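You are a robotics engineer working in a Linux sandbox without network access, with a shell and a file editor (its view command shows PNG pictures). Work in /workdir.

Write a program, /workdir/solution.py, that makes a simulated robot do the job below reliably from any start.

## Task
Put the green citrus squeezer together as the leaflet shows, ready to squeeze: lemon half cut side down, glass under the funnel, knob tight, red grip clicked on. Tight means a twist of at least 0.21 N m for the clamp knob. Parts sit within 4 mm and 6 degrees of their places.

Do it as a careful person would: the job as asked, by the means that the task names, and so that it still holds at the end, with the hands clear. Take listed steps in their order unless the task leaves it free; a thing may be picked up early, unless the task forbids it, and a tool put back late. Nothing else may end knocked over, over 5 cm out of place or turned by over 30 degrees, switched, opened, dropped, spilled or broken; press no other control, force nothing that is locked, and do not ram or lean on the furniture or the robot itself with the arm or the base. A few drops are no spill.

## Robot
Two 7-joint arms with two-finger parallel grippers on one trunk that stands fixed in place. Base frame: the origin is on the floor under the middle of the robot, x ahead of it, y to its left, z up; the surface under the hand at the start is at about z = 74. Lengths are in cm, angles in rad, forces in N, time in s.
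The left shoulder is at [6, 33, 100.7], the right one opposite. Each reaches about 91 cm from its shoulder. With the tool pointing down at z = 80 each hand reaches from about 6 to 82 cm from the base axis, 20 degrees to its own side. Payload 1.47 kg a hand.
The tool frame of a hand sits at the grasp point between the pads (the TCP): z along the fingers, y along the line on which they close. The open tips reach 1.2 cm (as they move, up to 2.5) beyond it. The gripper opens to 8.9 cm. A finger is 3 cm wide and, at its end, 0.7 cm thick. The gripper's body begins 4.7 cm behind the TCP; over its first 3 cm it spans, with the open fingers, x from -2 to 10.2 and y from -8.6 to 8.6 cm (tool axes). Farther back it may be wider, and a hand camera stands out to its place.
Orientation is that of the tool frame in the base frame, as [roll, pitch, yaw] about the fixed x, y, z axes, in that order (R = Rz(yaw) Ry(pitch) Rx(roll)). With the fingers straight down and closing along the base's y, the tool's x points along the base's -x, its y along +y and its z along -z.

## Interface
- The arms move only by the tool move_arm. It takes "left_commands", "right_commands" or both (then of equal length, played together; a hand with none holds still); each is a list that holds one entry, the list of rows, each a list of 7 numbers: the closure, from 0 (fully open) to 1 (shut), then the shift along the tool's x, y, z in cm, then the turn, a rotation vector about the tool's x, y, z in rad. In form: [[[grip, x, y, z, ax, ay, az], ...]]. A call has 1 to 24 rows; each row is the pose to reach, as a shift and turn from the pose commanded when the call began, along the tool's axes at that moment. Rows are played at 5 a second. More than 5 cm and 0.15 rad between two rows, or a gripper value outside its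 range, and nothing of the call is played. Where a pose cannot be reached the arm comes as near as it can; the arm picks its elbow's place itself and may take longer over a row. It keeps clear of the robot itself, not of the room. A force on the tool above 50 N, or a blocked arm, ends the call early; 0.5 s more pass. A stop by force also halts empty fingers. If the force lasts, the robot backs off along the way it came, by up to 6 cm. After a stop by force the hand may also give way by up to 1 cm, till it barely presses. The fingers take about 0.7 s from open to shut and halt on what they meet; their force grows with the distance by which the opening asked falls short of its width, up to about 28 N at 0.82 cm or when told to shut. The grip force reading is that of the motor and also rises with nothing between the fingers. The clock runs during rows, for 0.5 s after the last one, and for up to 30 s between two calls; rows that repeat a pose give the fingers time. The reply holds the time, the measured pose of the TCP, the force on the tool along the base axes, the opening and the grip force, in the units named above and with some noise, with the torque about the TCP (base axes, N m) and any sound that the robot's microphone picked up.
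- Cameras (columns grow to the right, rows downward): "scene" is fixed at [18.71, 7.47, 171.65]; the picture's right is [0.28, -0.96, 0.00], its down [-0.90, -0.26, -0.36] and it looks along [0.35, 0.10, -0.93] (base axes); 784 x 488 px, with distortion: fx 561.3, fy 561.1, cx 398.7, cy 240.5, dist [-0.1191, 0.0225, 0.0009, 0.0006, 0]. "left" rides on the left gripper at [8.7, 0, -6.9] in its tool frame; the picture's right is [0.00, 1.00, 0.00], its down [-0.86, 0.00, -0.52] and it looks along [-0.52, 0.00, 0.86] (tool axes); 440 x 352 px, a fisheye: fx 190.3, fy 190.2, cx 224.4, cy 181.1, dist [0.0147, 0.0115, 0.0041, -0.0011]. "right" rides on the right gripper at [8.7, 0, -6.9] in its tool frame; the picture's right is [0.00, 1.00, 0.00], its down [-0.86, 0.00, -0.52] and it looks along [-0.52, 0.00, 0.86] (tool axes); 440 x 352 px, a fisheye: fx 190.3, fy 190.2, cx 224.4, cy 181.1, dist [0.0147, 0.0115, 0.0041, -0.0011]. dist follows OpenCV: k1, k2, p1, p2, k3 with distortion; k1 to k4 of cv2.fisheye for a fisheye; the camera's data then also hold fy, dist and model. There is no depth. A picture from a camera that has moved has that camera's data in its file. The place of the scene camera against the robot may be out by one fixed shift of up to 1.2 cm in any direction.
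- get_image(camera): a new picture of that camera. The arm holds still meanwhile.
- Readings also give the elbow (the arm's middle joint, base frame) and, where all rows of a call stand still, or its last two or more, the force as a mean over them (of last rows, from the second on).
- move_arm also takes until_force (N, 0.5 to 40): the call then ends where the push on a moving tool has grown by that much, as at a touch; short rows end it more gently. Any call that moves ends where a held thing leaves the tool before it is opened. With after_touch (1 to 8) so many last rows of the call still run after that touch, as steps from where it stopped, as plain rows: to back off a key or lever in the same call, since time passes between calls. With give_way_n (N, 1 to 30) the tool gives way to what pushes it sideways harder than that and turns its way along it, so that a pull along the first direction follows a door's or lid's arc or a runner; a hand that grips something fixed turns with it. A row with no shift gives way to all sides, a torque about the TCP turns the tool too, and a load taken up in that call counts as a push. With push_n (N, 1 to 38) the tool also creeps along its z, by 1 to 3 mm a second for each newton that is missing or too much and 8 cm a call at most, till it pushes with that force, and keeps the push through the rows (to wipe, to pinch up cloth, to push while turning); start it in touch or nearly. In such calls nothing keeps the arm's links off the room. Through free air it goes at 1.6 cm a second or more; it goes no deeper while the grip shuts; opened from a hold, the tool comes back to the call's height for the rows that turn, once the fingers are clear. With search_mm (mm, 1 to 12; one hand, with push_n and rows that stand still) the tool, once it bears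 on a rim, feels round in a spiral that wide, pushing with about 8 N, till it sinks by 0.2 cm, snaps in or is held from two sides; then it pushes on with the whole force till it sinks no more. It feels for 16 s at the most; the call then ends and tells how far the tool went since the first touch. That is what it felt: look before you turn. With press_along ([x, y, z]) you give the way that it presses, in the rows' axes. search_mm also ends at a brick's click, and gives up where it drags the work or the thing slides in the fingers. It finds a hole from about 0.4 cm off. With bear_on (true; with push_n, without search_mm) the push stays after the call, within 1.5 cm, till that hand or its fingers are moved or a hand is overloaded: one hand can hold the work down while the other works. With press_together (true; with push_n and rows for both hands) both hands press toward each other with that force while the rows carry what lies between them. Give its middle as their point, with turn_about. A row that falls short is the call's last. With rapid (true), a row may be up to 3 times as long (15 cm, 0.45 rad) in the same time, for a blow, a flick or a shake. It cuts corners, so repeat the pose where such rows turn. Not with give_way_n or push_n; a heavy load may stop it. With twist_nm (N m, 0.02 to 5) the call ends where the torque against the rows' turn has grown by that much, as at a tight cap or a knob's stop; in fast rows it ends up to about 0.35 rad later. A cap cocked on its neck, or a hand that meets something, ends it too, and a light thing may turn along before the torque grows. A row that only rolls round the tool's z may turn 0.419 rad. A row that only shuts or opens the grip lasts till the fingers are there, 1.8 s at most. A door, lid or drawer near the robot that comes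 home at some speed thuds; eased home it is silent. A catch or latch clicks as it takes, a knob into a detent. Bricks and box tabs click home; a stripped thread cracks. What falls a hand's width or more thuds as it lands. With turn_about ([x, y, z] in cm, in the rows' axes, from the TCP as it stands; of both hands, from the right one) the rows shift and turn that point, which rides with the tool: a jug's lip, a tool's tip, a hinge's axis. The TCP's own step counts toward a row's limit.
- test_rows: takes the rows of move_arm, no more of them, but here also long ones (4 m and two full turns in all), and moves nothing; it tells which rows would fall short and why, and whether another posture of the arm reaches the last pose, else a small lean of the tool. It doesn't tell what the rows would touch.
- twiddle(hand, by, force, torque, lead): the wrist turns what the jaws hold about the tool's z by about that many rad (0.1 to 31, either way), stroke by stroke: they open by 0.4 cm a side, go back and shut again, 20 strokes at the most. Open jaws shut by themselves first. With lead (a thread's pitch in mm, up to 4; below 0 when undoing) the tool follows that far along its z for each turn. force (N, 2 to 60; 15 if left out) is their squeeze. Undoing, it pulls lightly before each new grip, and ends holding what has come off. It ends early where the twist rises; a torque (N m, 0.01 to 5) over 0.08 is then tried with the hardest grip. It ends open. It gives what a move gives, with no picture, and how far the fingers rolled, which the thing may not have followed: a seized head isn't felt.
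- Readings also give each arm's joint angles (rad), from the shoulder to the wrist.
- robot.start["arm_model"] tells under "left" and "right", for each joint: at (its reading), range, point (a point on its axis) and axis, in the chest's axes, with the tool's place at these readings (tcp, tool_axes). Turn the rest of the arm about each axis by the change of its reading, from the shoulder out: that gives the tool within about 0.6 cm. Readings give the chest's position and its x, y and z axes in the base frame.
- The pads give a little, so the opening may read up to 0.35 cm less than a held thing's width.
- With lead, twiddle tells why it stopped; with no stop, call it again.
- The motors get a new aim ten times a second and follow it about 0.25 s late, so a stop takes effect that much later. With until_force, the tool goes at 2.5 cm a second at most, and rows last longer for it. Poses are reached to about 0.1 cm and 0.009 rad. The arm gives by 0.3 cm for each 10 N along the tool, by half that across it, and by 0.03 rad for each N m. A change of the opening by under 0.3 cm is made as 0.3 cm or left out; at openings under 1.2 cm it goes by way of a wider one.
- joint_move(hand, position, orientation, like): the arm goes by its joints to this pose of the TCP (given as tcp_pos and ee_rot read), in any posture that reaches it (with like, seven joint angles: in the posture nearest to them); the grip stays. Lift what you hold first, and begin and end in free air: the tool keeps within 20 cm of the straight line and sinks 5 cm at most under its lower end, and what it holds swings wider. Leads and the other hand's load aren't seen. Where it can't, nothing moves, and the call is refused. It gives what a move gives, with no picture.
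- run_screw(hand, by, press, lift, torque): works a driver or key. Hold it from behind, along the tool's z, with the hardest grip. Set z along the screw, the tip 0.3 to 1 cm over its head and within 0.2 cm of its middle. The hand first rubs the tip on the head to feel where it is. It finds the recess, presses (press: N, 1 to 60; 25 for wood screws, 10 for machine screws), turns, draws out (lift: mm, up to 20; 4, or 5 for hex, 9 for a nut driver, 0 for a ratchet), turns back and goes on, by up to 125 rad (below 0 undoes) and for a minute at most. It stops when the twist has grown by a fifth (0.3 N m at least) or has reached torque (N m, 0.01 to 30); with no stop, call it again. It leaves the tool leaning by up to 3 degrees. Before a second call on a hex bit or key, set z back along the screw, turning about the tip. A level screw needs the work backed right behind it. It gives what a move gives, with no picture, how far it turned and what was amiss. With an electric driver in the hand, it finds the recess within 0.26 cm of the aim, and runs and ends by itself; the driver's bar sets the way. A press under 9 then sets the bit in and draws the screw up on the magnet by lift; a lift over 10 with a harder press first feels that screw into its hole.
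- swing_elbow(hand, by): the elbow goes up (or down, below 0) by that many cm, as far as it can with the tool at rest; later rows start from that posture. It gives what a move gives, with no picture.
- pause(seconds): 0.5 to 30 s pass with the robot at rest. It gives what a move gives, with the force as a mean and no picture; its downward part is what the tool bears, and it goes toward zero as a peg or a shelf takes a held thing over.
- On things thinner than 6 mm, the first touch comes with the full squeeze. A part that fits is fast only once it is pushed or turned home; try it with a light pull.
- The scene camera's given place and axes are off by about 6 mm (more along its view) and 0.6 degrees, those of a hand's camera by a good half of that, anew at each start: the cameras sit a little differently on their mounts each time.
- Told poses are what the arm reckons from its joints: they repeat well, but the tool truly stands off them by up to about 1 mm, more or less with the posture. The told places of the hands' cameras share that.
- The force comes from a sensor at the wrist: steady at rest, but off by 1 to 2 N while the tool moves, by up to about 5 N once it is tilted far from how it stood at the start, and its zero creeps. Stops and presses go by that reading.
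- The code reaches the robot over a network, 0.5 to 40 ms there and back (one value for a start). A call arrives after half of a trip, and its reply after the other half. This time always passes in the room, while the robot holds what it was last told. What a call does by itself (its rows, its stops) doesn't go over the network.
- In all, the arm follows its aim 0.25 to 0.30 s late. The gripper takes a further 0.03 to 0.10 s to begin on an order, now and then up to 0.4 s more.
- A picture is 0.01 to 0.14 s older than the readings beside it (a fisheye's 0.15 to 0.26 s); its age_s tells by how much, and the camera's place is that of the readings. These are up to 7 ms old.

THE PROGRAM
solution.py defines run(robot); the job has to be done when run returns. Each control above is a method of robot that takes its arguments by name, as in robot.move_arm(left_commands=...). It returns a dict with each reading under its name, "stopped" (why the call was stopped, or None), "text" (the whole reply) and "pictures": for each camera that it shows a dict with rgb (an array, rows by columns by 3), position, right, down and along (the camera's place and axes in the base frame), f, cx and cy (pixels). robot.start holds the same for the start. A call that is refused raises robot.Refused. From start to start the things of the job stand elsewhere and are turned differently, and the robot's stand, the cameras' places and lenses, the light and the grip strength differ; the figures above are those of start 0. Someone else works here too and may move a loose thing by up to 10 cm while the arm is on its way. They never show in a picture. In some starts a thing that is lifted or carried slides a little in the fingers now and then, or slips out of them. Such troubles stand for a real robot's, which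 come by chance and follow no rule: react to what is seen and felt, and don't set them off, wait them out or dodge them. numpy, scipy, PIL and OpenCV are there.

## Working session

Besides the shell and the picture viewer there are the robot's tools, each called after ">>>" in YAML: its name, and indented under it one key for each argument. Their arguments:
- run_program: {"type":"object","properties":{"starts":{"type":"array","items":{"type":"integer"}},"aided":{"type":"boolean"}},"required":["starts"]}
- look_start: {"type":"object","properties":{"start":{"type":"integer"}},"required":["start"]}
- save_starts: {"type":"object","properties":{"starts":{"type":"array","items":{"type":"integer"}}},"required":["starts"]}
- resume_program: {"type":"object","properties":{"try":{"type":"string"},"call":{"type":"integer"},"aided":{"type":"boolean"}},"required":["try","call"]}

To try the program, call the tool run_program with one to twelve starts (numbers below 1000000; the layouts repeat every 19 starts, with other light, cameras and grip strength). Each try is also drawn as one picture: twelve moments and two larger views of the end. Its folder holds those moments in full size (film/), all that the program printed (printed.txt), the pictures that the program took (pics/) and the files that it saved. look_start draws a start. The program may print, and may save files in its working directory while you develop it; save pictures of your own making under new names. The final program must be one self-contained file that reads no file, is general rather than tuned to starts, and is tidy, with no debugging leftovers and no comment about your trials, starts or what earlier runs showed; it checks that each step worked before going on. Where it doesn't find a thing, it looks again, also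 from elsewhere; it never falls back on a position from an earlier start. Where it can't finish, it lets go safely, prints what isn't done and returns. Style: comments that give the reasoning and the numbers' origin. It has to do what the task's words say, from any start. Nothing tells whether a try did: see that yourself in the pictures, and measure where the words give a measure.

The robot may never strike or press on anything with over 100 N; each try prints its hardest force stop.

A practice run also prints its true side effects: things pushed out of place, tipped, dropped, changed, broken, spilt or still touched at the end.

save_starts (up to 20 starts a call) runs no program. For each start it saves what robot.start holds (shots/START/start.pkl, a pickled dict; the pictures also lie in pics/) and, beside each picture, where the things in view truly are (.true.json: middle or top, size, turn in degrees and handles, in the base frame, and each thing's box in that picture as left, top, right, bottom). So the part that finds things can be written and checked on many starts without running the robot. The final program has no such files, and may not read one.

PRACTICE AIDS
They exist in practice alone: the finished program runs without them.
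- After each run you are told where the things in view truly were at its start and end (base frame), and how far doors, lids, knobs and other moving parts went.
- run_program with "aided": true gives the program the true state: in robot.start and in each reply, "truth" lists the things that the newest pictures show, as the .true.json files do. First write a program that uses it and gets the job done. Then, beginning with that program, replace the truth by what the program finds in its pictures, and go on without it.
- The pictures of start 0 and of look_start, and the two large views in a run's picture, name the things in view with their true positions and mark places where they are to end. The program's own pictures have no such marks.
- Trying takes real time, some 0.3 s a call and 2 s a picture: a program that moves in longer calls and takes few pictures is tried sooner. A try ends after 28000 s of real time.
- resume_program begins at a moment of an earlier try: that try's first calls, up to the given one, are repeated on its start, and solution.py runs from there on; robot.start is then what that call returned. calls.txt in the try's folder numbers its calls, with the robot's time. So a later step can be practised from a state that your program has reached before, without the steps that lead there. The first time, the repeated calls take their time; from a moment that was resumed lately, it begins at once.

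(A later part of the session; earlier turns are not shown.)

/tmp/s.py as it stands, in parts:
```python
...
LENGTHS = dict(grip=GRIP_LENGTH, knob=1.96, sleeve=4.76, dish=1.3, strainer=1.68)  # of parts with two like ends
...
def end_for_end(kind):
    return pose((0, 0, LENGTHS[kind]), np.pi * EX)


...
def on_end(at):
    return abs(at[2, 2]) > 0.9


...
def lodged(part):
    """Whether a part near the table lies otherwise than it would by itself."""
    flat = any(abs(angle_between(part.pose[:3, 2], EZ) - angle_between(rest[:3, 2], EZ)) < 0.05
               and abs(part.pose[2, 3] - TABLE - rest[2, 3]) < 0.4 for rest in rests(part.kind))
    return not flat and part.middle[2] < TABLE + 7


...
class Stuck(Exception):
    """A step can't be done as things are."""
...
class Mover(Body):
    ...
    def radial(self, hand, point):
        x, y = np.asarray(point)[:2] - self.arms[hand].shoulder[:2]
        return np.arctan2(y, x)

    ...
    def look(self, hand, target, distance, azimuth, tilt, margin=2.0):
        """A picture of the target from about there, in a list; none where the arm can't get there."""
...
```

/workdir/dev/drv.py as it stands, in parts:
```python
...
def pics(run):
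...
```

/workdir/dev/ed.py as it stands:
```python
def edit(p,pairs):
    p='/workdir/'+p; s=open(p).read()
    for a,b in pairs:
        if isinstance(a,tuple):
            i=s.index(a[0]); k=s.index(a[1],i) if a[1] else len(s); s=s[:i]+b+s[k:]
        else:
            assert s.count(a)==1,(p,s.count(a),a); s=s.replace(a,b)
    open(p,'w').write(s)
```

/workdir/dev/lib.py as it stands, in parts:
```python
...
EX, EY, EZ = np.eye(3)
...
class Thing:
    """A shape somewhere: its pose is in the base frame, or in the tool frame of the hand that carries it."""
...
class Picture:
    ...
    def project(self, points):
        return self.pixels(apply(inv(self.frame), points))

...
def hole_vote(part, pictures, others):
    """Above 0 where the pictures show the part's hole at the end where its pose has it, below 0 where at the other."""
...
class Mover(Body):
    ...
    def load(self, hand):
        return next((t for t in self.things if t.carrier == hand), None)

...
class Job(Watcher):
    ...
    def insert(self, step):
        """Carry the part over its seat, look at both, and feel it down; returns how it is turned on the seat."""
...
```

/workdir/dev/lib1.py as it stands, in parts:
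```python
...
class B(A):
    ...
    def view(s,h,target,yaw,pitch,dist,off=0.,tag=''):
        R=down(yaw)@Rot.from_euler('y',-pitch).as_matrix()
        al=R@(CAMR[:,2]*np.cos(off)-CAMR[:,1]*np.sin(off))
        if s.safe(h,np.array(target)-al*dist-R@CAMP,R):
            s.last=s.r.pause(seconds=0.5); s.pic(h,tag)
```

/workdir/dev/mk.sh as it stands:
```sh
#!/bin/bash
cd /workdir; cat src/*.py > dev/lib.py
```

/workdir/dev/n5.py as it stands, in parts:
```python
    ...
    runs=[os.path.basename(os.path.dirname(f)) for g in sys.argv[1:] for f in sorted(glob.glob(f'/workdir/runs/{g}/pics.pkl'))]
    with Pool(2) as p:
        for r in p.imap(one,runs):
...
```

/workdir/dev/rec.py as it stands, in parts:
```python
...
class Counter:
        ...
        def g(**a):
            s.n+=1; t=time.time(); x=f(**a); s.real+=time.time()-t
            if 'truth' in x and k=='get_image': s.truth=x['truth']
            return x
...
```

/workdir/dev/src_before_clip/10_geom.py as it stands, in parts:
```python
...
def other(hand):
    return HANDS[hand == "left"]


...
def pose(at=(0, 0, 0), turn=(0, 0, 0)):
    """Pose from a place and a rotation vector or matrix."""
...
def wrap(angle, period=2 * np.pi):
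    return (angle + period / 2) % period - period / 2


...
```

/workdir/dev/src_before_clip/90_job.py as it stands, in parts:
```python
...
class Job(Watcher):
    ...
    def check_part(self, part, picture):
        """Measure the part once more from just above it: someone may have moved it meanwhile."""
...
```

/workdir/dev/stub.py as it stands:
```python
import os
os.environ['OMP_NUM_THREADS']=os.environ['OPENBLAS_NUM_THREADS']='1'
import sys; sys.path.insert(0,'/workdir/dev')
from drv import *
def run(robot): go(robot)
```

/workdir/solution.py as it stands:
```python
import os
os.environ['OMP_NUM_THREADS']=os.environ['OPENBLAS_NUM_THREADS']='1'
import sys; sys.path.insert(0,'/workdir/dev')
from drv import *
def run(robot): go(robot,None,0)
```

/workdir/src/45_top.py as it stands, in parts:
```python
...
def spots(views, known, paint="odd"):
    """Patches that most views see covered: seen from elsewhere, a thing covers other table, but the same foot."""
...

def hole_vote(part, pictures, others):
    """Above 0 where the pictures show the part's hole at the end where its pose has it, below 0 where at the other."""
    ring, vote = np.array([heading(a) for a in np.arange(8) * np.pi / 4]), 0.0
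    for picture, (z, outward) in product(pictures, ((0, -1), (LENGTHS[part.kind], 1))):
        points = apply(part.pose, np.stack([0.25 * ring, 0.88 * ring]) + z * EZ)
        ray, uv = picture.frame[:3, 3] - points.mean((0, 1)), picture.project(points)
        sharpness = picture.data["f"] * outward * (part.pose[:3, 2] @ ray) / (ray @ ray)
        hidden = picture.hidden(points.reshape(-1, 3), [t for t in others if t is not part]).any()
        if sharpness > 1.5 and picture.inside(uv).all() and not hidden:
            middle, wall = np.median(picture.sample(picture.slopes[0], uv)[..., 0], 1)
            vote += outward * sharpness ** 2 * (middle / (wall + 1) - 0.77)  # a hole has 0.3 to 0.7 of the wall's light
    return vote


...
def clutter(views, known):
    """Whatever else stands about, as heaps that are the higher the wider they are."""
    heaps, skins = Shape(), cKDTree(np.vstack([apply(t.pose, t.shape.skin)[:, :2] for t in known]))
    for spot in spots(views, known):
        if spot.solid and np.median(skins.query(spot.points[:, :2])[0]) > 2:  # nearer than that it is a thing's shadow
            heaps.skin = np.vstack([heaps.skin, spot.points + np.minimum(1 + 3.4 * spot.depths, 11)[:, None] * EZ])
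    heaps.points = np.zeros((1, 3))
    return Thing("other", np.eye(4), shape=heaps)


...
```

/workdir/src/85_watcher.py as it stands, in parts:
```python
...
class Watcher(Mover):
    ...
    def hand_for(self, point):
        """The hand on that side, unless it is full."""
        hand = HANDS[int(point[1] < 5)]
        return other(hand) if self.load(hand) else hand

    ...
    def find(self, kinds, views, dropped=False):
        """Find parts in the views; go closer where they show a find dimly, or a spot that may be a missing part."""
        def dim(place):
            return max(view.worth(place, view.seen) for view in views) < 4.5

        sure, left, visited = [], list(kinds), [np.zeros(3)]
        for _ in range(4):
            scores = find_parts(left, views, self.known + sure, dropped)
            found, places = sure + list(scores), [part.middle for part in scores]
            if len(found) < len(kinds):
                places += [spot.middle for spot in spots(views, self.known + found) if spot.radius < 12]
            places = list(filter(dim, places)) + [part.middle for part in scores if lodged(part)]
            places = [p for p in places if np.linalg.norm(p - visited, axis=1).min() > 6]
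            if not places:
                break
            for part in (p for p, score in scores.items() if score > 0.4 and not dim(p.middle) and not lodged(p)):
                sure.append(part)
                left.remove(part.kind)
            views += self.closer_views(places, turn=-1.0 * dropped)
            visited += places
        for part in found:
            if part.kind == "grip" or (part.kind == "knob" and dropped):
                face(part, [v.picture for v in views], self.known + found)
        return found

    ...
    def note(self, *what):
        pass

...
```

View /workdir/dev/mont.png

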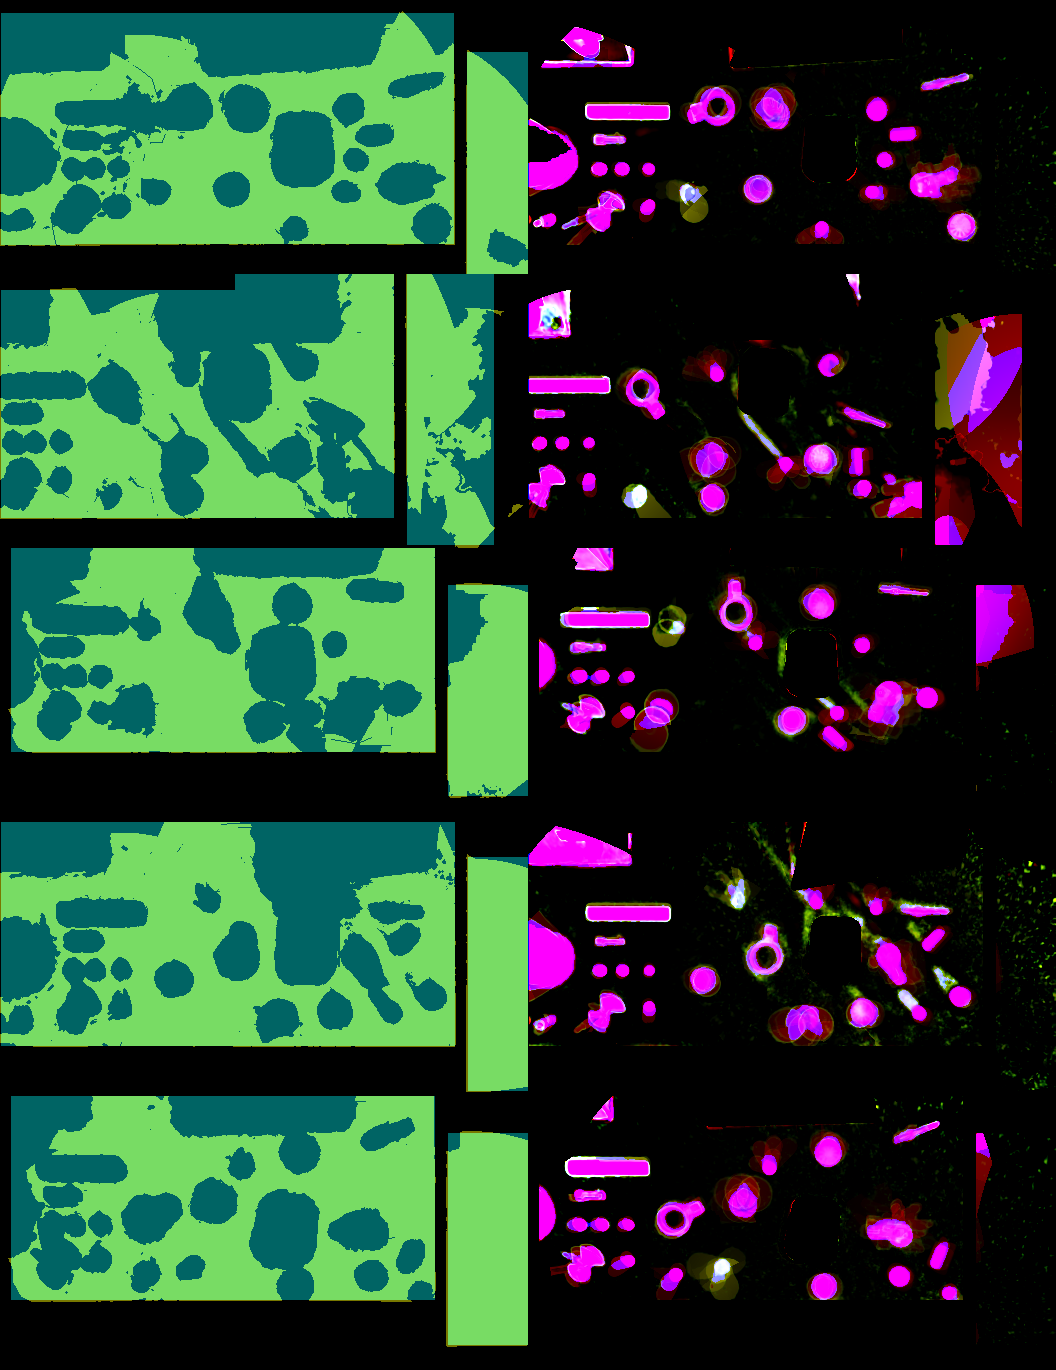

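```bash
cd /workdir && export OMP_NUM_THREADS=1 OPENBLAS_NUM_THREADS=1 && python3 - <<'E'
import sys; sys.path.insert(0,'dev')
from ed import edit
edit('src/45_top.py',[
('''    for spot in spots(views, known):
        if spot.solid and np.median(skins.query(spot.points[:, :2])[0]) > 2:  # nearer than that it is a thing's shadow
            heaps.skin = np.vstack([heaps.skin, spot.points + np.minimum(1 + 3.4 * spot.depths, 11)[:, None] * EZ])
''','''    bare = np.any([view.table for view in views], 0)
    for spot in (s for s in spots(views, known) if s.solid and bare[s.cells].mean() < 0.8):
        if np.median(skins.query(spot.points[:, :2])[0]) > 2:  # nearer than that it is a thing's shadow
            heaps.skin = np.vstack([heaps.skin, spot.points + np.minimum(1 + 3.4 * spot.depths, 11)[:, None] * EZ])
''')])
E
dev/mk.sh; cd dev; time python3 n5.py '084_*' '089_*' '090_*' | tee n5_after.txt
```

```text
084_start150: S L[-0.36 -1.90] S L[-0.67 -1.07] S L[0.39 -1.20] | 12:  m0.55 | all:  m0.54 front 31 clut 0
089_start1004: S L[-1.41 -1.53] | 12: (rod 0.35) m0.57 | all:  m0.58 front 36 clut 0
089_start1045: S L[0.36 0.18] | 12:  m0.59 | all:  m0.58 front 32 clut 0
089_start1052: S L[0.30 0.37] | 12: (rod 0.34) m0.57 | all: (rod 0.31) m0.54 front 32 clut 181
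089_start9: S L[0.63 0.11] | 12:  m0.56 | all:  m0.57 front 32 clut 0
090_start1009: S L[0.12 0.08] | 12: (funnel 0.35) (rod 0.35) m0.55 | all:  m0.58 front 32 clut 0
090_start1020: S L[-0.20 -0.20] | 12: (rod 0.35) m0.56 | all:  m0.58 front 32 clut 1
090_start1025: S L[-0.65 -0.14] | 12: (glass 0.17) (rod 0.31) m0.55 | all: (glass 0.23) m0.58 front 42 clut 0
090_start1034: S L[0.34 -1.37] | 12: rod m0.53 | all:  m0.52 front 36 clut 17
090_start1035: S L[0.27 0.05] | 12:  m0.56 | all:  m0.52 front 32 clut 0
090_start1042: S L[-1.16 -0.07] | 12: (rod 0.35) m0.53 | all:  m0.55 front 36 clut 0
090_start1061: S L[0.43 -0.65] S L[0.46 0.07] | 12:  m0.58 | all:  m0.58 front 36 clut 0
090_start1065: S L[-0.23 -0.59] | 12:  m0.57 | all:  m0.59 front 42 clut 0
090_start1067: S L[0.36 0.65] | 12: (rod 0.32) m0.57 | all:  m0.57 front 42 clut 0
090_start1074: S L[-0.40 -0.13] | 12:  m0.58 | all:  m0.59 front 32 clut 0
real	5m1.984s
user	9m36.888s
sys	0m1.511s
```

```bash
cd /workdir && export OMP_NUM_THREADS=1 OPENBLAS_NUM_THREADS=1 && cp dev/stub.py solution.py && cd dev && sed -i 's/with Pool(2)/with Pool(int(os.environ.get("NP",2)))/' n5.py && (NP=1 nohup python3 n5.py '033_*' '03[4-9]_*' '04*' '05*' '06*' '080_*' > n5_old.txt 2>&1 &)
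```

```text
(no output)
```

>>> run_program:
  starts: [150,1052,1034,1025]
  aided: true

```text
start 150: the program ran to its end; ended at 1371 s after 611 calls; force stops 0; side effects: none; picture: runs/091_start150/film.png
truly, at the start (base frame, cm): squeezer stand middle [54.9, 0.3, 85.8], turned -91.0 degrees; drip dish middle [45.2, 17.7, 74.7], turned -160.0 degrees; juice glass middle [44.5, 35.8, 76.8], turned -108.0 degrees; spacer sleeve middle [44.3, -10.2, 76.4], turned 16.0 degrees; spacer sleeve middle [35.4, 2.4, 76.4], turned -128.0 degrees; funnel bracket middle [64.7, 29.9, 74.9], turned 16.0 degrees; juice funnel middle [63.3, 13.7, 76.2], turned 37.0 degrees; round strainer middle [35.6, -32.1, 74.8], turned 101.0 degrees; small lemon half middle [64.6, -11.4, 75.7], turned 93.0 degrees; squeezer head middle [46.2, -25.1, 78.1], turned -163.0 degrees; lever rod middle [71.3, -28.1, 74.7], turned 104.0 degrees; clamp knob middle [52.2, -13.3, 75.0], turned -111.0 degrees; lever grip middle [58.4, -17.7, 75.2], turned 31.0 degrees
truly, at the end (base frame, cm): squeezer stand middle [54.9, 0.3, 85.8], turned -91.0 degrees; drip dish middle [53.4, 0.5, 76.1], turned -176.0 degrees; juice glass middle [53.4, 0.5, 78.5], turned 176.0 degrees; spacer sleeve middle [59.6, 0.3, 81.2], turned -30.0 degrees; spacer sleeve middle [59.6, 0.3, 87.8], turned 20.0 degrees; funnel bracket middle [55.2, 0.3, 84.5], turned -91.0 degrees; juice funnel middle [53.5, 0.4, 84.4], turned -38.0 degrees; round strainer middle [53.4, 0.5, 86.7], turned -79.0 degrees; small lemon half middle [53.4, 0.4, 87.8], turned -40.0 degrees; squeezer head middle [55.7, -0.2, 94.3], turned -91.0 degrees; lever rod middle [57.2, -2.6, 101.0], turned 89.0 degrees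; clamp knob middle [59.6, 0.3, 97.2], turned 175.0 degrees; lever grip middle [59.5, -2.7, 106.8], turned -96.0 degrees; mill paddle middle [40.2, 56.0, 78.7], turned -90.0 degrees; crank knob middle [41.2, 45.5, 75.6], turned -90.0 degrees; thumb nut middle [50.2, 52.0, 74.6], turned -90.0 degrees
269 6lemon the lemon not where expected None []
341 8head the head not where expected None []
DONE 1371.3 cpu 98

start 1052: the program ran to its end; ended at 1158 s after 539 calls; force stops 0; side effects: none; picture: runs/091_start1052/film.png
truly, at the start (base frame, cm): squeezer stand middle [65.0, 16.5, 85.8], turned 85.0 degrees; drip dish middle [36.9, 29.6, 74.7], turned 174.0 degrees; juice glass middle [37.5, 48.1, 76.8], turned -103.0 degrees; spacer sleeve middle [44.9, 11.3, 76.4], turned 56.0 degrees; spacer sleeve middle [67.1, 28.6, 76.4], turned 8.0 degrees; funnel bracket middle [61.7, 46.0, 74.9], turned 125.0 degrees; juice funnel middle [46.8, 28.6, 76.2], turned 89.0 degrees; round strainer middle [46.3, 3.1, 74.8], turned -107.0 degrees; small lemon half middle [69.1, 0.3, 75.7], turned -122.0 degrees; squeezer head middle [36.6, -20.4, 78.1], turned 24.0 degrees; lever rod middle [56.2, -8.1, 74.7], turned 71.0 degrees; clamp knob middle [39.0, -8.3, 75.0], turned 64.0 degrees; lever grip middle [45.7, -6.7, 75.2], turned -60.0 degrees
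truly, at the end (base frame, cm): squeezer stand middle [64.7, 16.5, 85.8], turned 84.0 degrees; drip dish middle [66.3, 16.4, 76.1], turned -147.0 degrees; juice glass middle [66.2, 16.4, 78.5], turned -64.0 degrees; spacer sleeve middle [60.0, 17.0, 87.8], turned 97.0 degrees; spacer sleeve middle [60.0, 17.0, 81.2], turned 2.0 degrees; funnel bracket middle [64.4, 16.5, 84.5], turned 84.0 degrees; juice funnel middle [66.2, 16.3, 84.4], turned 67.0 degrees; round strainer middle [66.2, 16.2, 86.7], turned 100.0 degrees; small lemon half middle [66.0, 16.3, 87.8], turned 156.0 degrees; squeezer head middle [64.0, 17.1, 94.3], turned 84.0 degrees; lever rod middle [62.7, 19.7, 101.0], turned -77.0 degrees; clamp knob middle [60.0, 17.0, 97.2], turned 16.0 degrees; lever grip middle [60.4, 19.9, 106.8], turned 90.0 degrees; crank knob middle [41.2, 60.5, 75.6], turned -90.0 degrees; crown nut middle [50.2, 60.5, 74.8], turned -90.0 degrees; mill paddle middle [40.2, 71.0, 78.7], turned -90.0 degrees
DONE 1158.0 cpu 59

start 1034: the program ran to its end; ended at 1398 s after 658 calls; force stops 0; side effects: none; picture: runs/091_start1034/film.png
truly, at the start (base frame, cm): squeezer stand middle [60.3, -0.8, 85.8], turned -93.0 degrees; drip dish middle [52.9, 32.1, 74.7], turned 157.0 degrees; juice glass middle [72.0, 23.2, 76.8], turned 59.0 degrees; spacer sleeve middle [70.6, -11.2, 76.4], turned -43.0 degrees; spacer sleeve middle [72.1, 3.9, 76.4], turned -179.0 degrees; funnel bracket middle [60.1, 16.0, 74.9], turned -99.0 degrees; juice funnel middle [43.4, 6.1, 76.2], turned -94.0 degrees; round strainer middle [45.0, -7.9, 74.8], turned -81.0 degrees; small lemon half middle [48.7, -32.1, 75.7], turned -119.0 degrees; squeezer head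 middle [56.7, -14.8, 78.1], turned 114.0 degrees; lever rod middle [69.8, -23.2, 74.7], turned 90.0 degrees; clamp knob middle [44.6, -22.0, 75.0], turned 53.0 degrees; lever grip middle [62.7, -25.3, 75.2], turned -106.0 degrees; crank knob middle [46.2, 45.5, 75.6], turned -90.0 degrees; crown nut middle [55.2, 45.5, 74.8], turned -90.0 degrees
truly, at the end (base frame, cm): squeezer stand middle [60.4, -0.9, 85.8], turned -92.0 degrees; drip dish middle [58.8, -0.8, 76.1], turned 94.0 degrees; juice glass middle [58.9, -0.7, 78.5], turned -34.0 degrees; spacer sleeve middle [65.0, -1.1, 87.8], turned -121.0 degrees; spacer sleeve middle [65.1, -1.0, 81.2], turned 146.0 degrees; funnel bracket middle [60.7, -0.9, 84.5], turned -93.0 degrees; juice funnel middle [58.8, -0.8, 84.4], turned 96.0 degrees; round strainer middle [58.9, -0.9, 86.7], turned 96.0 degrees; small lemon half middle [58.8, -0.7, 87.8], turned 161.0 degrees; squeezer head middle [61.1, -1.5, 94.3], turned -93.0 degrees; lever rod middle [62.5, -3.9, 101.0], turned 90.0 degrees; clamp knob middle [65.0, -1.1, 97.2], turned 8.0 degrees; lever grip middle [64.7, -4.1, 106.8], turned -159.0 degrees; mill paddle middle [45.2, 56.0, 78.7], turned -90.0 degrees; crank knob middle [46.2, 45.5, 75.6], turned -90.0 degrees; thumb nut middle [55.2, 52.0, 74.6], turned -90.0 degrees
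235 6lemon the head not where expected None []
592 11grip the grip lies the other way round None []
601 11grip the grip lies the other way round None []
DONE 1398.4 cpu 72

start 1025: the program ran to its end; ended at 1421 s after 838 calls; force stops 0; side effects: none; picture: runs/091_start1025/film.png
truly, at the start (base frame, cm): squeezer stand middle [63.2, 5.0, 85.8], turned -90.0 degrees; drip dish middle [49.5, 9.6, 74.7], turned 90.0 degrees; juice glass middle [72.0, 38.4, 76.8], turned 93.0 degrees; spacer sleeve middle [68.4, 19.0, 76.4], turned 2.0 degrees; spacer sleeve middle [51.2, -1.3, 76.4], turned 166.0 degrees; funnel bracket middle [77.5, 23.9, 74.9], turned -87.0 degrees; juice funnel middle [51.4, 42.5, 76.2], turned 174.0 degrees; round strainer middle [77.9, 2.7, 74.8], turned -79.0 degrees; small lemon half middle [54.9, -23.9, 75.7], turned 173.0 degrees; squeezer head middle [54.3, -12.6, 78.1], turned 59.0 degrees; lever rod middle [81.4, -18.0, 74.7], turned 85.0 degrees; clamp knob middle [67.9, -7.8, 75.0], turned 104.0 degrees; lever grip middle [45.1, -0.7, 75.2], turned -14.0 degrees
truly, at the end (base frame, cm): squeezer stand middle [63.2, 5.1, 85.8], turned -90.0 degrees; drip dish middle [61.7, 5.1, 76.1], turned 178.0 degrees; juice glass middle [61.7, 5.1, 78.5], turned 47.0 degrees; spacer sleeve middle [67.8, 5.1, 87.8], turned 91.0 degrees; spacer sleeve middle [68.0, 5.1, 81.2], turned -179.0 degrees; funnel bracket middle [63.5, 5.1, 84.5], turned -90.0 degrees; juice funnel middle [61.6, 5.2, 84.4], turned 38.0 degrees; round strainer middle [61.6, 5.3, 86.7], turned -65.0 degrees; small lemon half middle [61.7, 5.2, 87.8], turned -4.0 degrees; squeezer head middle [64.0, 4.6, 94.3], turned -91.0 degrees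; lever rod middle [65.4, 2.2, 101.0], turned 28.0 degrees; clamp knob middle [67.9, 5.1, 97.2], turned 49.0 degrees; lever grip middle [67.8, 2.2, 106.8], turned 101.0 degrees; crank knob middle [51.2, 50.5, 75.6], turned -90.0 degrees; mill paddle middle [50.2, 61.0, 78.7], turned -90.0 degrees; crown nut middle [60.2, 50.5, 74.8], turned -90.0 degrees
240 6lemon
782 10rod
DONE 1421.2 cpu 56
```

```bash
cd /workdir && pgrep -af n5.py; cut -c1-150 dev/n5_old.txt; echo; grep -A200 "== state 11" runs/091_start1034/notes.txt | grep -v near | cut -c1-170 | head -40; grep "== state" runs/091_start1025/notes.txt | cut -c1-50 | tr '\n' ';'
```

```text
033_start60 ERR /workdir/runs/{run}/state_0.pkl','rb'))
                  ~~~~^^^^^^^^^^^^^^^^^^^^^^^^^^^^^^^^^^^^^^^^^
FileNotFoundError: [Errno 2] No such file or directory: '/workdir/runs/033_start60/state_0.pkl'

033_start61 ERR /workdir/runs/{run}/state_0.pkl','rb'))
                  ~~~~^^^^^^^^^^^^^^^^^^^^^^^^^^^^^^^^^^^^^^^^^
FileNotFoundError: [Errno 2] No such file or directory: '/workdir/runs/033_start61/state_0.pkl'

033_start62 ERR /workdir/runs/{run}/state_0.pkl','rb'))
                  ~~~~^^^^^^^^^^^^^^^^^^^^^^^^^^^^^^^^^^^^^^^^^
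FileNotFoundError: [Errno 2] No such file or directory: '/workdir/runs/033_start62/state_0.pkl'

033_start63 ERR /workdir/runs/{run}/state_0.pkl','rb'))
                  ~~~~^^^^^^^^^^^^^^^^^^^^^^^^^^^^^^^^^^^^^^^^^
FileNotFoundError: [Errno 2] No such file or directory: '/workdir/runs/033_start63/state_0.pkl'

033_start65 ERR /workdir/runs/{run}/state_0.pkl','rb'))
                  ~~~~^^^^^^^^^^^^^^^^^^^^^^^^^^^^^^^^^^^^^^^^^
FileNotFoundError: [Errno 2] No such file or directory: '/workdir/runs/033_start65/state_0.pkl'

033_start66 ERR /workdir/runs/{run}/state_0.pkl','rb'))
                  ~~~~^^^^^^^^^^^^^^^^^^^^^^^^^^^^^^^^^^^^^^^^^
FileNotFoundError: [Errno 2] No such file or directory: '/workdir/runs/033_start66/state_0.pkl'

033_start75 ERR /workdir/runs/{run}/state_0.pkl','rb'))
                  ~~~~^^^^^^^^^^^^^^^^^^^^^^^^^^^^^^^^^^^^^^^^^
FileNotFoundError: [Errno 2] No such file or directory: '/workdir/runs/033_start75/state_0.pkl'

034_start60: S L[0.14 -0.14] | 12: (rod 0.31) m0.61 | all:  m0.61 front 42 clut 0
034_start62: S L[-1.03 -0.92] | 12:  m0.58 | all:  m0.60 front 32 clut 0
039_start94 ERR ss R: start=pickle.load(open(d+'start.pkl','rb'))
                               ~~~~^^^^^^^^^^^^^^^^^^^^
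FileNotFoundError: [Errno 2] No such file or directory: '/workdir/runs/039_start94/start.pkl'

043_start81 ERR ss R: start=pickle.load(open(d+'start.pkl','rb'))
                               ~~~~^^^^^^^^^^^^^^^^^^^^
FileNotFoundError: [Errno 2] No such file or directory: '/workdir/runs/043_start81/start.pkl'

044_start81 ERR ss R: start=pickle.load(open(d+'start.pkl','rb'))
                               ~~~~^^^^^^^^^^^^^^^^^^^^
FileNotFoundError: [Errno 2] No such file or directory: '/workdir/runs/044_start81/start.pkl'

045_start105: S L[0.17 0.64] | 12:  m0.59 | all:  m0.59 front 32 clut 0
069_start133: S L[0.20 0.17] S L[0.16 0.47] | 12: (glass 0.21) (rod 0.35) m0.58 | all:  m0.60 front 32 clut 0
080_start200: S L[0.61 0.09] | 12:  m0.62 | all:  m0.63 front 32 clut 0
080_start201: S L[0.42 1.05] | 12:  m0.62 | all:  m0.61 front 32 clut 0
080_start202: S L[0.28 -0.11] | 12:  m0.58 | all:  m0.60 front 36 clut 0
080_start203: S L[0.56 -0.63] | 12:  m0.58 | all:  m0.60 front 32 clut 0
080_start204: S L[-0.03 -0.55] | 12: (funnel 0.31) m0.56 | all:  m0.55 front 32 clut 0
080_start205: S L[0.38 -1.47] | 12:  m0.57 | all:  m0.60 front 36 clut 0

 581 p133   1212 == state 11 call 581 cpu 65
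 589 p135   1235 host rod 2 0.53 [-0.01 -0.13 -0.11 | 0.5 -0.4 -2.1]
 591 p135   1246 reach grip right 23 10 [62.91 -25.48 83.28] tilt 0.30 cost 0.26
 592 p136   1246 hover grip 0.70 [0.08 -0.12 0.12 | -0.0 -0.0 0.0] [0.70]
 592 p136   1246        true-mine [0.17 -0.02 0.11] yaw -106.0 tilt 90
 592 p136   1246 TROUBLE the grip lies the other way round None []
 598 p138   1262 host rod 2 0.54 [-0.01 -0.01 -0.09 | -0.1 0.1 -0.4]
 600 p138   1273 reach grip right 8 9 [62.19 -24.88 83.20] tilt 0.09 cost 0.26
 601 p139   1273 hover grip 0.66 [0.02 -0.01 0.11 | 0.1 -0.0 0.0] [0.66]
 601 p139   1273        true-mine [0.24 -0.10 0.14] yaw -106.0 tilt 90
 601 p139   1273 TROUBLE the grip lies the other way round None []
 607 p141   1289 host rod 2 0.54 [-0.01 -0.05 -0.02 | -0.1 0.1 -0.6]
 611 p141   1308 reach grip left 18 10 [59.76 -22.73 82.82] tilt 30.02 cost 1.54
 612 p142   1308 hover grip 0.87 [-0.01 0.07 0.22 | -0.4 -0.0 -0.0] [0.87]
 612 p142   1308        true-mine [0.02 -0.02 0.13] yaw -106.0 tilt 90
 616 p142   1316 closed grip 2.40 28.30
 620 p144   1319 hold 77.09 79.19 [0.02 -0.00 0.01 | 0.0 -0.7 -0.0] [-0.00 -0.00 0.00]
 620 p144   1319        true-mine [0.02 0.01 0.16] yaw -142.0 tilt 90
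 623 p145   1330 hold 75.84 76.76 [0.02 -0.00 0.01 | 0.0 -0.7 -0.0] [-0.00 -0.00 -0.00]
 623 p145   1330        true-mine [-0.17 -0.12 0.09] yaw -154.0 tilt 20
 623 p145   1330 stand 0.00 0.00 0.00 [0.00 0.00 0.00]
 626 p145   1333      >> move_arm {'stopped': "stopped in row 5 (left hand): the force on the tool changed by as much as was asked; the commanded pose now lies on the row
 627 p145   1334      >> move_arm {'stopped': "stopped in row 3 (left hand): the force on the tool changed by as much as was asked; the commanded pose now lies on the row
 627 p145   1334 lowered 2.64 [2.10 0.50 -3.30]
 628 p145   1340      >> move_arm {'stopped': 'stopped in row 1 (left hand): it sank and bears again, or is held from two sides; the commanded pose is now the measured on
 628 p145   1340 searched [0.18 -0.17 0.20 | -0.5 -0.1 -59.9] 
 628 p145   1340 lowered 0.20 [2.10 0.40 -3.20]
 631 p146   1344 seated 1 0.82 [0.38 0.10 0.12] 0.00
 639 p148   1368 seated 3 0.64 [0.23 0.03 0.19] 0.00
 639 p148   1368        true-mine [0.28 -0.01 0.10] yaw -159.0 tilt 22 | stand true-mine [0.06 0.01 -0.27] yaw -92.0 tilt 0
 641 p148   1373      >> move_arm {'stopped': "stopped in row 11 (left hand): the force on the tool changed by as much as was asked; the commanded pose now lies on the ro
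 642 p148   1374      >> move_arm {'stopped': "stopped in row 3 (left hand): the force on the tool changed by as much as was asked; the commanded pose now lies on the row
 642 p148   1374 press 1.23 [-1.22 0.78 8.67 | 32.4 121.5 -16.9] []
 643 p148   1375 press 2.78 [-1.20 0.79 8.66 | 32.3 121.2 -17.0] []
 644 p148   1376 press 4.87 [-1.28 0.79 8.65 | 32.2 121.1 -17.0] []
 645 p148   1377 press 6.87 [-1.26 0.85 8.63 | 32.1 121.1 -17.2] []
 646 p148   1378 press 9.33 [-1.33 0.88 8.62 | 32.0 120.9 -17.2] []
 647 p148   1379 press 11.77 [-1.37 0.88 8.60 | 32.0 120.6 -17.4] []
 648 p148   1380 press 12.69 [-1.43 0.88 8.60 | 32.0 120.5 -17.5] []
 649 p148   1381 press 14.51 [-1.45 0.88 8.60 | 31.9 120.4 -17.5] []
  56 p18     163 == state 0 call 56 cpu 30;  80 p23     206 == state 1 call 80 cpu 32; 100 p28     240 == state 2 call 100 cpu 33; 122 p33     289 == state 3 call 122 cpu 35; 151 p38     369 == state 4 call 151 cpu 37; 180 p46     432 == state 5 call 180 cpu 39; 222 p55     524 == state 6 call 222 cpu 41; 253 p62     578 == state 7 call 253 cpu 43; 279 p67     641 == state 8 call 279 cpu 44; 313 p75     722 == state 9 call 313 cpu 46; 749 p113   1213 == state 10 call 749 cpu 51; 788 p123   1307 == state 11 call 788 cpu 53; 835 p132   1410 == state 12 call 835 cpu 56;
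```

```bash
cd /workdir/dev && export OMP_NUM_THREADS=1 OPENBLAS_NUM_THREADS=1 && awk '/== state 9/,/== state 10/' ../runs/091_start1025/notes.txt | grep "twist \|opened" | grep -v '>>' | awk '{if($4=="opened") printf("| opened %s %s\n",$5,$6); else printf("%s ",$6)}' | cut -c1-230; cat > n7.py <<'E'
from drv import *
import sys,glob
for run in ['091_start1034','091_start150','091_start1052','091_start1025']:
    b,P=pics(run); j=pickle.load(open(f'/workdir/runs/{run}/state_11.pkl','rb'))
    things=[Thing(t.kind,t.pose) for t in j.things if t.kind in SHAPES]; g=[t for t in things if t.kind=='grip'][0]
    out=[]
    for k,p in P.items():
        p.camera.fix=j.cameras[p.camera.name].fix
        if any(t.kind=='grip' and t.carrier for t in p.things): break
        v=hole_vote(g,[p],[t for t in p.things if t.kind!='grip'])
        if v or p.tag=='11grip': out.append(f'{k}{"*" if p.tag=="11grip" else ""}:{v:.1f}')
    print(run,*out)
    if run.endswith('1034'):
        ims=[]
        for k in (136,139,142):
            u,v=P[k].project(g.middle).astype(int); ims.append(cv2.resize(P[k].rgb[v-45:v+45,u-45:u+45],None,fx=4,fy=4,interpolation=cv2.INTER_CUBIC))
        cv2.imwrite('mont.png',np.hstack(ims)[...,::-1])
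E
python3 n7.py
```

```text
0.07 | opened 2.96 0.01
0.07 | opened 5.26 -0.00
0.10 | opened 7.68 0.01
0.10 | opened 9.98 0.05
0.12 | opened 12.29 0.05
-0.04 0.03 -0.01 -0.02 0.01 -0.00 0.02 -0.01 0.11 | opened 14.72 0.02
-0.03 -0.03 0.04 -0.02 0.00 0.01 0.04 0.01 0.15 | opened 17.01 0.06
-0.01 -0.02 0.00 -0.02 -0.02 0.01 -0.00 -0.02 0.15 | opened 19.44 0.03
0.03 0.05 0.05 0.01 0.05 0.04 0.05 0.08 0.17 | opened 21.73 0.03
0.03 -0.01 0.04 0.02 -0.01 0.02 0.05 0.04 0.13 | opened 24.16 0.02
0.05 0.07 0.06 0.08 0.06 0.09 0.12 0.10 0.08 0.11 0.10 0.10 0.10 0.12 0.14 0.11 0.15 0.12 0.14 0.16 0.17 0.16 0.18 0.19 0.20 0.19 0.19 0.20 | opened 26.40 0.02
0.02 0.04 -0.00 -0.00 -0.00 0.06 0.00 0.07 0.14 | opened 28.83 0.00
-0.01 0.06 0.07 0.04 0.05 0.06 0.03 0.03 0.20 | opened 31.12 0.05
-0.02 0.03 0.01 0.00 -0.02 -0.00 0.04 0.02 0.15 | opened 33.55 0.00
0.00 0.01 0.02 0.00 0.03 0.01 0.01 0.01 0.17 | opened 35.84 0.03
0.02 0.06 0.07 0.09 0.08 0.11 0.09 0.11 0.06 0.12 0.11 0.10 0.14 0.11 0.13 0.12 0.16 0.18 0.21 0.17 0.12 0.17 0.20 0.22 0.23 0.26 0.32 0.32 0.28 0.37 | opened 38.23 0.20
0.19 0.38 | opened 48.23 0.34
091_start1034 2:-0.6 7:0.7 8:-1.2 9:-0.2 10:-0.6 11:0.9 13:-0.5 14:-0.5 15:-1.1 33:1.1 34:-0.0 42:0.4 47:1.7 48:1.8 50:1.7 54:2.4 55:0.8 57:1.2 58:-1.4 59:0.5 60:-0.1 61:-1.3 62:5.3 63:1.9 67:1.6 71:2.0 72:2.2 73:1.1 74:0.4 75:4.9 79:0.2 80:0.8 82:0.2 83:0.8 84:-0.8 85:-1.8 86:-0.7 122:-0.1 123:1.3 124:0.1 126:0.6 133:-0.1 134*:0.0 135*:-0.0 136*:1.9 137*:0.0 138*:-0.1 139*:1.4 140*:0.0 141*:-0.0 142*:0.0
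091_start150 2:-0.1 3:0.3 5:0.3 7:0.4 8:0.6 9:0.0 10:-0.4 11:0.4 17:0.4 22:2.0 29:1.2 31:1.6 34:-0.9 35:0.6 36:0.8 37:0.2 40:-0.0 42:0.1 43:1.7 44:0.9 53:0.4 54:0.5 64:0.4 68:0.7 69:0.5 71:0.3 74:0.5 75:0.4 78:-0.2 79:0.2 81:0.1 85:0.4 86:1.0 87:8.6 88:18.9 91:9.4 92:17.9 93:10.4 94:0.3 95:0.3 106:0.3 108:0.4 110:0.3 112:0.4 114:0.3 116:0.3 118:0.4 122:0.1 124:-0.1 131:0.2 132*:0.0 133*:0.1 134*:2.1
091_start1052 13:1.6 14:0.4 20:-0.3 21:-0.4 28:-0.1 29:0.1 31:0.1 44:0.7 45:4.9 46:1.5 51:5.9 52:11.8 53:7.1 63:-0.2 64:0.2 66:0.0 67:0.1 71:4.8 100:2.7 101:11.2 102:3.9 105*:0.0 106*:0.0 107*:2.1
091_start1025 1:0.0 2:-0.1 3:0.3 8:1.3 9:0.1 10:0.5 19:1.7 20:10.8 21:2.9 22:1.2 23:0.3 29:18.0 30:48.1 31:30.0 32:0.5 33:5.4 39:0.1 40:0.4 47:0.7 53:0.5 59:0.7 60:0.2 63:0.4 64:2.8 65:1.4 68:0.1 69:0.4 114:0.1 115:0.2 117:-0.0 124*:0.0 125*:0.0 126*:0.5
```

View /workdir/dev/mont.png

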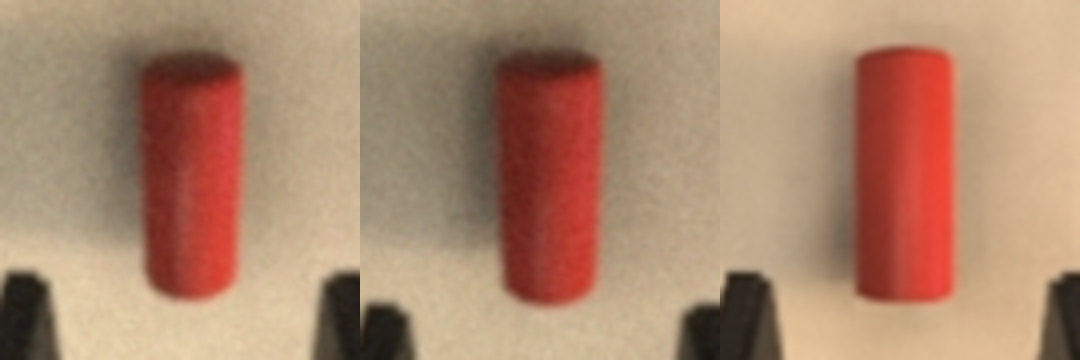

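```bash
cd /workdir && cat src/80_mover.py && grep -n "face(" src/*.py && grep -n "def on_end" -A12 src/*.py | head -30
```

```text
# ---------------------------------------------------------------- getting about

def view_pose(target, distance, azimuth, tilt):
    """The tool pose whose camera sees the target 9 degrees above the picture's middle, clear of the fingers."""
    R = pointing(azimuth, tilt)
    along = R @ CAMERA_MOUNT[:3, :3] @ unit([0, -0.16, 1])
    return pose(target - along * distance - R @ CAMERA_MOUNT[:3, 3], R)


REST = np.array([0, -0.26, 0, 2.04, 0, 1.35, 0])  # elbow up, fingers down: the arms' posture at the start
CLEAR_HEIGHT = TABLE + 30  # a TCP this high passes over stand and leaflet


class Mover(Body):
    """Moves the hands round what is known to stand on the table."""

    def __init__(self, robot):
        super().__init__(robot)
        self.things = []
        self.wall = 92.0  # the nearest that the room's wall is taken to be until the leaflet has been found
        self.parks = {h: [pose((36, 50 * side(h), TABLE + 34), pointing(a * side(h), 0)) for a in (-1, 2, -2, 3)]
                      for h in HANDS}
        self.rest = {h: self.arms[h].solve(self.parks[h][0][None], REST)[0][0] for h in HANDS}

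    def load(self, hand):
        return next((t for t in self.things if t.carrier == hand), None)

    def room(self, hand, without=None, parked=False):
        """The obstacles for one arm, with the other one where it is or where it parks."""
        points = [apply(t.pose, t.shape.skin) for t in self.things if t is not without and t.carrier is None]
        arm = self.arms[other(hand)].whole(self.rest[other(hand)], 8) if parked else self.whole_arm(other(hand))
        return Room(np.vstack([np.zeros((1, 3))] + points), self.wall, arm, self.arms[hand].shoulder)

    def route_to(self, hand, goal, tail, room, gap):
        return plan_route(self.arms[hand], self.joints(hand), self.tool(hand), goal, room, gap, self.load(hand), tail)

    def drive(self, hand, path, room, opening=None, rest=0):
        """Play a planned path, at half speed where the hand is near a thing or low enough to meet an unseen one."""
        arm, gap, load = self.arms[hand], self.gap(hand), self.load(hand)
        joints, _, clear = follow(arm, self.joints(hand)[None], [path], room, gap, load)
        middles, radii, _ = arm.balls(joints[0], gap, load)
        slow = (clear[0] < 2.5) | ((middles[..., 2] - radii).min(1) < TABLE + 10)
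        rows = [T for a, b, gently in zip([self.tool(hand)] + path, path, slow)
                for T in straight(a, b, 1.6 if gently else 4, 0.08 if gently else 0.14)]
        return self.play(hand, rows + rows[-1:] * rest, opening)

    def travel(self, hand, goals, tail=lambda goal: (), opening=None, rest=2):
        """Go to the first of the goals to which a way is found, if need be by way of the parking place."""
        gap = max(self.gap(hand), opening or 0)
        for detour in (True,) if bent_back(self.joints(hand)) and not self.load(hand) else (False, True):
            if detour:
                self.park(hand, afresh=True)
            room = self.room(hand)
            for goal in goals:
                path = self.route_to(hand, goal, tail(goal), room, gap)
                if path is not None:
                    if self.drive(hand, path, room, opening, rest):
                        self.give_way(hand)
                        raise Stuck(f"the {hand} hand met something on its way")
                    return goal
        raise NoWay(f"no way for the {hand} hand")

    def give_way(self, hand):
        """After an unforeseen touch: 3 cm along the push, and upward."""
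        force = self.reading(hand, "contact_force")
        self.line(hand, shifted(self.tool(hand), 2 * unit(force) * (np.linalg.norm(force) > 4) + EZ), 0.8)

    def parked(self, hand):
        return np.linalg.norm(self.tool(hand)[:3, 3] - self.parks[hand][0][:3, 3]) < 1.5

    def park(self, hand, afresh=False):
        """Take a hand out of the other's way; afresh also undoes what the elbow has drifted."""
        for _ in range(6):
            bent = bent_back(self.joints(hand))
            if self.parked(hand) and not bent:
                break
            room = self.room(hand)
            paths = (self.route_to(hand, goal, (), room, self.gap(hand)) for goal in self.parks[hand])
            path = (bent and self.unbending(hand, room)) or next(filter(None, paths), None)
            if path is None:
                self.feel(hand, 3 * EZ - 3 * self.tool(hand)[:3, 2])  # out of the corner that it is in
            elif self.drive(hand, path, room):
                self.give_way(hand)
        if not self.parked(hand):
            raise Stuck(f"the {hand} hand can't leave the table")
        if np.abs(self.joints(hand) - self.rest[hand])[:6].max() > (0.3 if afresh else 0.7):
            goal = self.parks[hand][0]
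            try:
                self.do("joint_move", hand=hand, position=goal[:3, 3].tolist(), like=self.rest[hand].tolist(),
                        orientation=Rotation.from_matrix(goal[:3, :3]).as_euler("xyz").tolist())
            except NoWay:
                self.note("REFUSED", self.joints(hand))
                pass  # the posture that the arm has will do

    def unbending(self, hand, room):
        """A path to the parking place for a wrist that is bent back: right through its straight posture, then round.

        Where that would meet something, some of the upper joints go to their rest first.
        """
        arm, here, rest = self.arms[hand], self.joints(hand), self.rest[hand]
        for first in ([1, 3], [], [1], [0, 1, 2, 3]):
            via = np.where(np.isin(range(7), first), rest, here)
            stops = [here, via, np.r_[via[:5], 0.8, via[6]], rest]
            way = [np.linspace(a, b, 2 + int(np.linalg.norm(b - a) / 0.08))[1:] for a, b in zip(stops, stops[1:])]
            path = list(arm.forward(np.vstack(way))[2])
            joints, _, clear = follow(arm, here[None], [path], room, self.gap(hand), self.load(hand))
            if clear.min() > np.clip(clear[0, 0] - 0.1, 1, 2) and not bent_back(joints[0, -1]):
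                return path
        return None

    def radial(self, hand, point):
        x, y = np.asarray(point)[:2] - self.arms[hand].shoulder[:2]
        return np.arctan2(y, x)

    def views(self, hand, target, distance, azimuth, tilt, margin=2.0):
        """Poses for a look at the target that the arm can take, the nearest to the wished one first."""
        arm, room = self.arms[hand], self.room(hand, parked=True)
        options = np.array(list(product((0, 4, 9), np.arange(-6, 7) * 0.25, (0, -0.2, 0.2, -0.4, 0.4))))
        poses = np.array([view_pose(target, distance + d, azimuth + a, tilt + t) for d, a, t in options])
        Q, error = arm.solve(poses, self.rest[hand])
        cost = np.abs(options) @ (0.15, 1.5, 2) + 2 * (1 - np.minimum(arm.room(Q) / 0.5, 1)) ** 2
        good = np.flatnonzero((error < 0.1) & (arm.room(Q) > 0.15))
        if len(good):
            good = good[room.clearance(*arm.balls(Q[good], FULL_GAP, self.load(hand))) > margin]
        return list(poses[good[np.argsort(cost[good])][:4]])

    def look(self, hand, target, distance, azimuth, tilt, margin=2.0):
        """A picture of the target from about there, in a list; none where the arm can't get there."""
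        goals = self.views(hand, target, distance, azimuth, tilt, margin)
        if not goals:
            return []
        self.park(other(hand))
        try:
            self.travel(hand, goals)
        except Stuck:
            return []
        return [self.snap(hand)]
src/45_top.py:47:def surface(colour, plain, sample):
src/45_top.py:95:        ground, bare = surface(colour, plain, ahead & (rough < 2.2))
src/45_top.py:104:                pale = surface(colour, plain & ~bare, cells)[0]
src/45_top.py:294:def face(part, pictures, others):
src/85_watcher.py:156:                face(part, [v.picture for v in views], self.known + found)
src/90_job.py:118:        if part.kind == "grip" and face(part, [picture], self.things):
src/30_parts.py:185:def on_end(at):
src/30_parts.py-186-    return abs(at[2, 2]) > 0.9
src/30_parts.py-187-
src/30_parts.py-188-
src/30_parts.py-189-def spins(kind, at):
src/30_parts.py-190-    """Whether a turn about the upright leaves the part as it is."""
src/30_parts.py-191-    return kind in ROUND_KINDS and abs(at[2, 2]) > 0.99
src/30_parts.py-192-
src/30_parts.py-193-
src/30_parts.py-194-def lodged(part):
src/30_parts.py-195-    """Whether a part near the table lies otherwise than it would by itself."""
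src/30_parts.py-196-    flat = any(abs(angle_between(part.pose[:3, 2], EZ) - angle_between(rest[:3, 2], EZ)) < 0.05
src/30_parts.py-197-               and abs(part.pose[2, 3] - TABLE - rest[2, 3]) < 0.4 for rest in rests(part.kind))
```

```bash
cd /workdir && export OMP_NUM_THREADS=1 OPENBLAS_NUM_THREADS=1 && python3 - <<'E'
import sys; sys.path.insert(0,'dev')
from ed import edit
edit('src/45_top.py',[
('''def hole_vote(part, pictures, others):
    """Above 0 where the pictures show the part's hole at the end where its pose has it, below 0 where at the other."""''',
'''def hole_vote(part, picture, others):
    """Above 0 where the picture shows the part's hole at the end where its pose has it, below 0 where at the other."""'''),
('''    for picture, (z, outward) in product(pictures, ((0, -1), (LENGTHS[part.kind], 1))):''','''    for z, outward in ((0, -1), (LENGTHS[part.kind], 1)):'''),
('''def face(part, pictures, others):
    """Turn a part's pose end for end if the pictures say so; tells whether it did."""
    wrong = hole_vote(part, pictures, others) < 0
    if wrong:
        part.pose = part.pose @ end_for_end(part.kind)
    return wrong


''','')])
edit('src/85_watcher.py',[
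('''        for part in found:
            if part.kind == "grip" or (part.kind == "knob" and dropped):
                face(part, [v.picture for v in views], self.known + found)
''','')])
edit('src/90_job.py',[
('''        if part.kind == "grip" and face(part, [picture], self.things):
            raise Stuck("the grip lies the other way round")
''','''
    def tell_ends(self, part):
        """Look at the ends of grip or knob until it is plain which has the hole: a good view's vote is 10 to 50."""
        vote, near, along = 0.0, self.hand_for(part.middle), np.arctan2(part.pose[1, 2], part.pose[0, 2])
        for hand, turn in product((near, other(near)), (0, np.pi)):
            azimuth = self.radial(hand, part.middle) + wrap(along - self.radial(hand, part.middle), np.pi) + turn
            for picture in self.look(hand, part.middle, 16, azimuth, 0.4 * (not on_end(part.pose))):
                self.check_part(part, picture)
                vote += hole_vote(part, picture, self.things)
                self.note("ends", hand, turn, vote)
            if abs(vote) > 10:
                break
        if vote < 0:
            part.pose = part.pose @ end_for_end(part.kind)
'''),
('''        for _ in range(4):
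            ways = [] if lodged(part)''','''        for _ in range(4):
            if not lodged(part) and (part.kind == "grip" or (part.kind == "knob" and part in self.strayed)):
                self.tell_ends(part)
            ways = [] if lodged(part)''')])
E
grep -n "def wrap" -A3 src/10_geom.py; dev/mklodge.sh "None,[0,3,5,6,9,11]"; cat solution.py; python3 dev/build.py /tmp/s.py && python3 dev/lint.py /tmp/s.py
```

```text
75:def wrap(angle, period=2 * np.pi):
76-    return (angle + period / 2) % period - period / 2
77-
78-
import os
os.environ['OMP_NUM_THREADS']=os.environ['OPENBLAS_NUM_THREADS']='1'
import sys; sys.path.insert(0,'/workdir/dev')
from drv import *
def run(robot): lodge(robot,None,[0,3,5,6,9,11])
2753 lines 120
attrs set()
```

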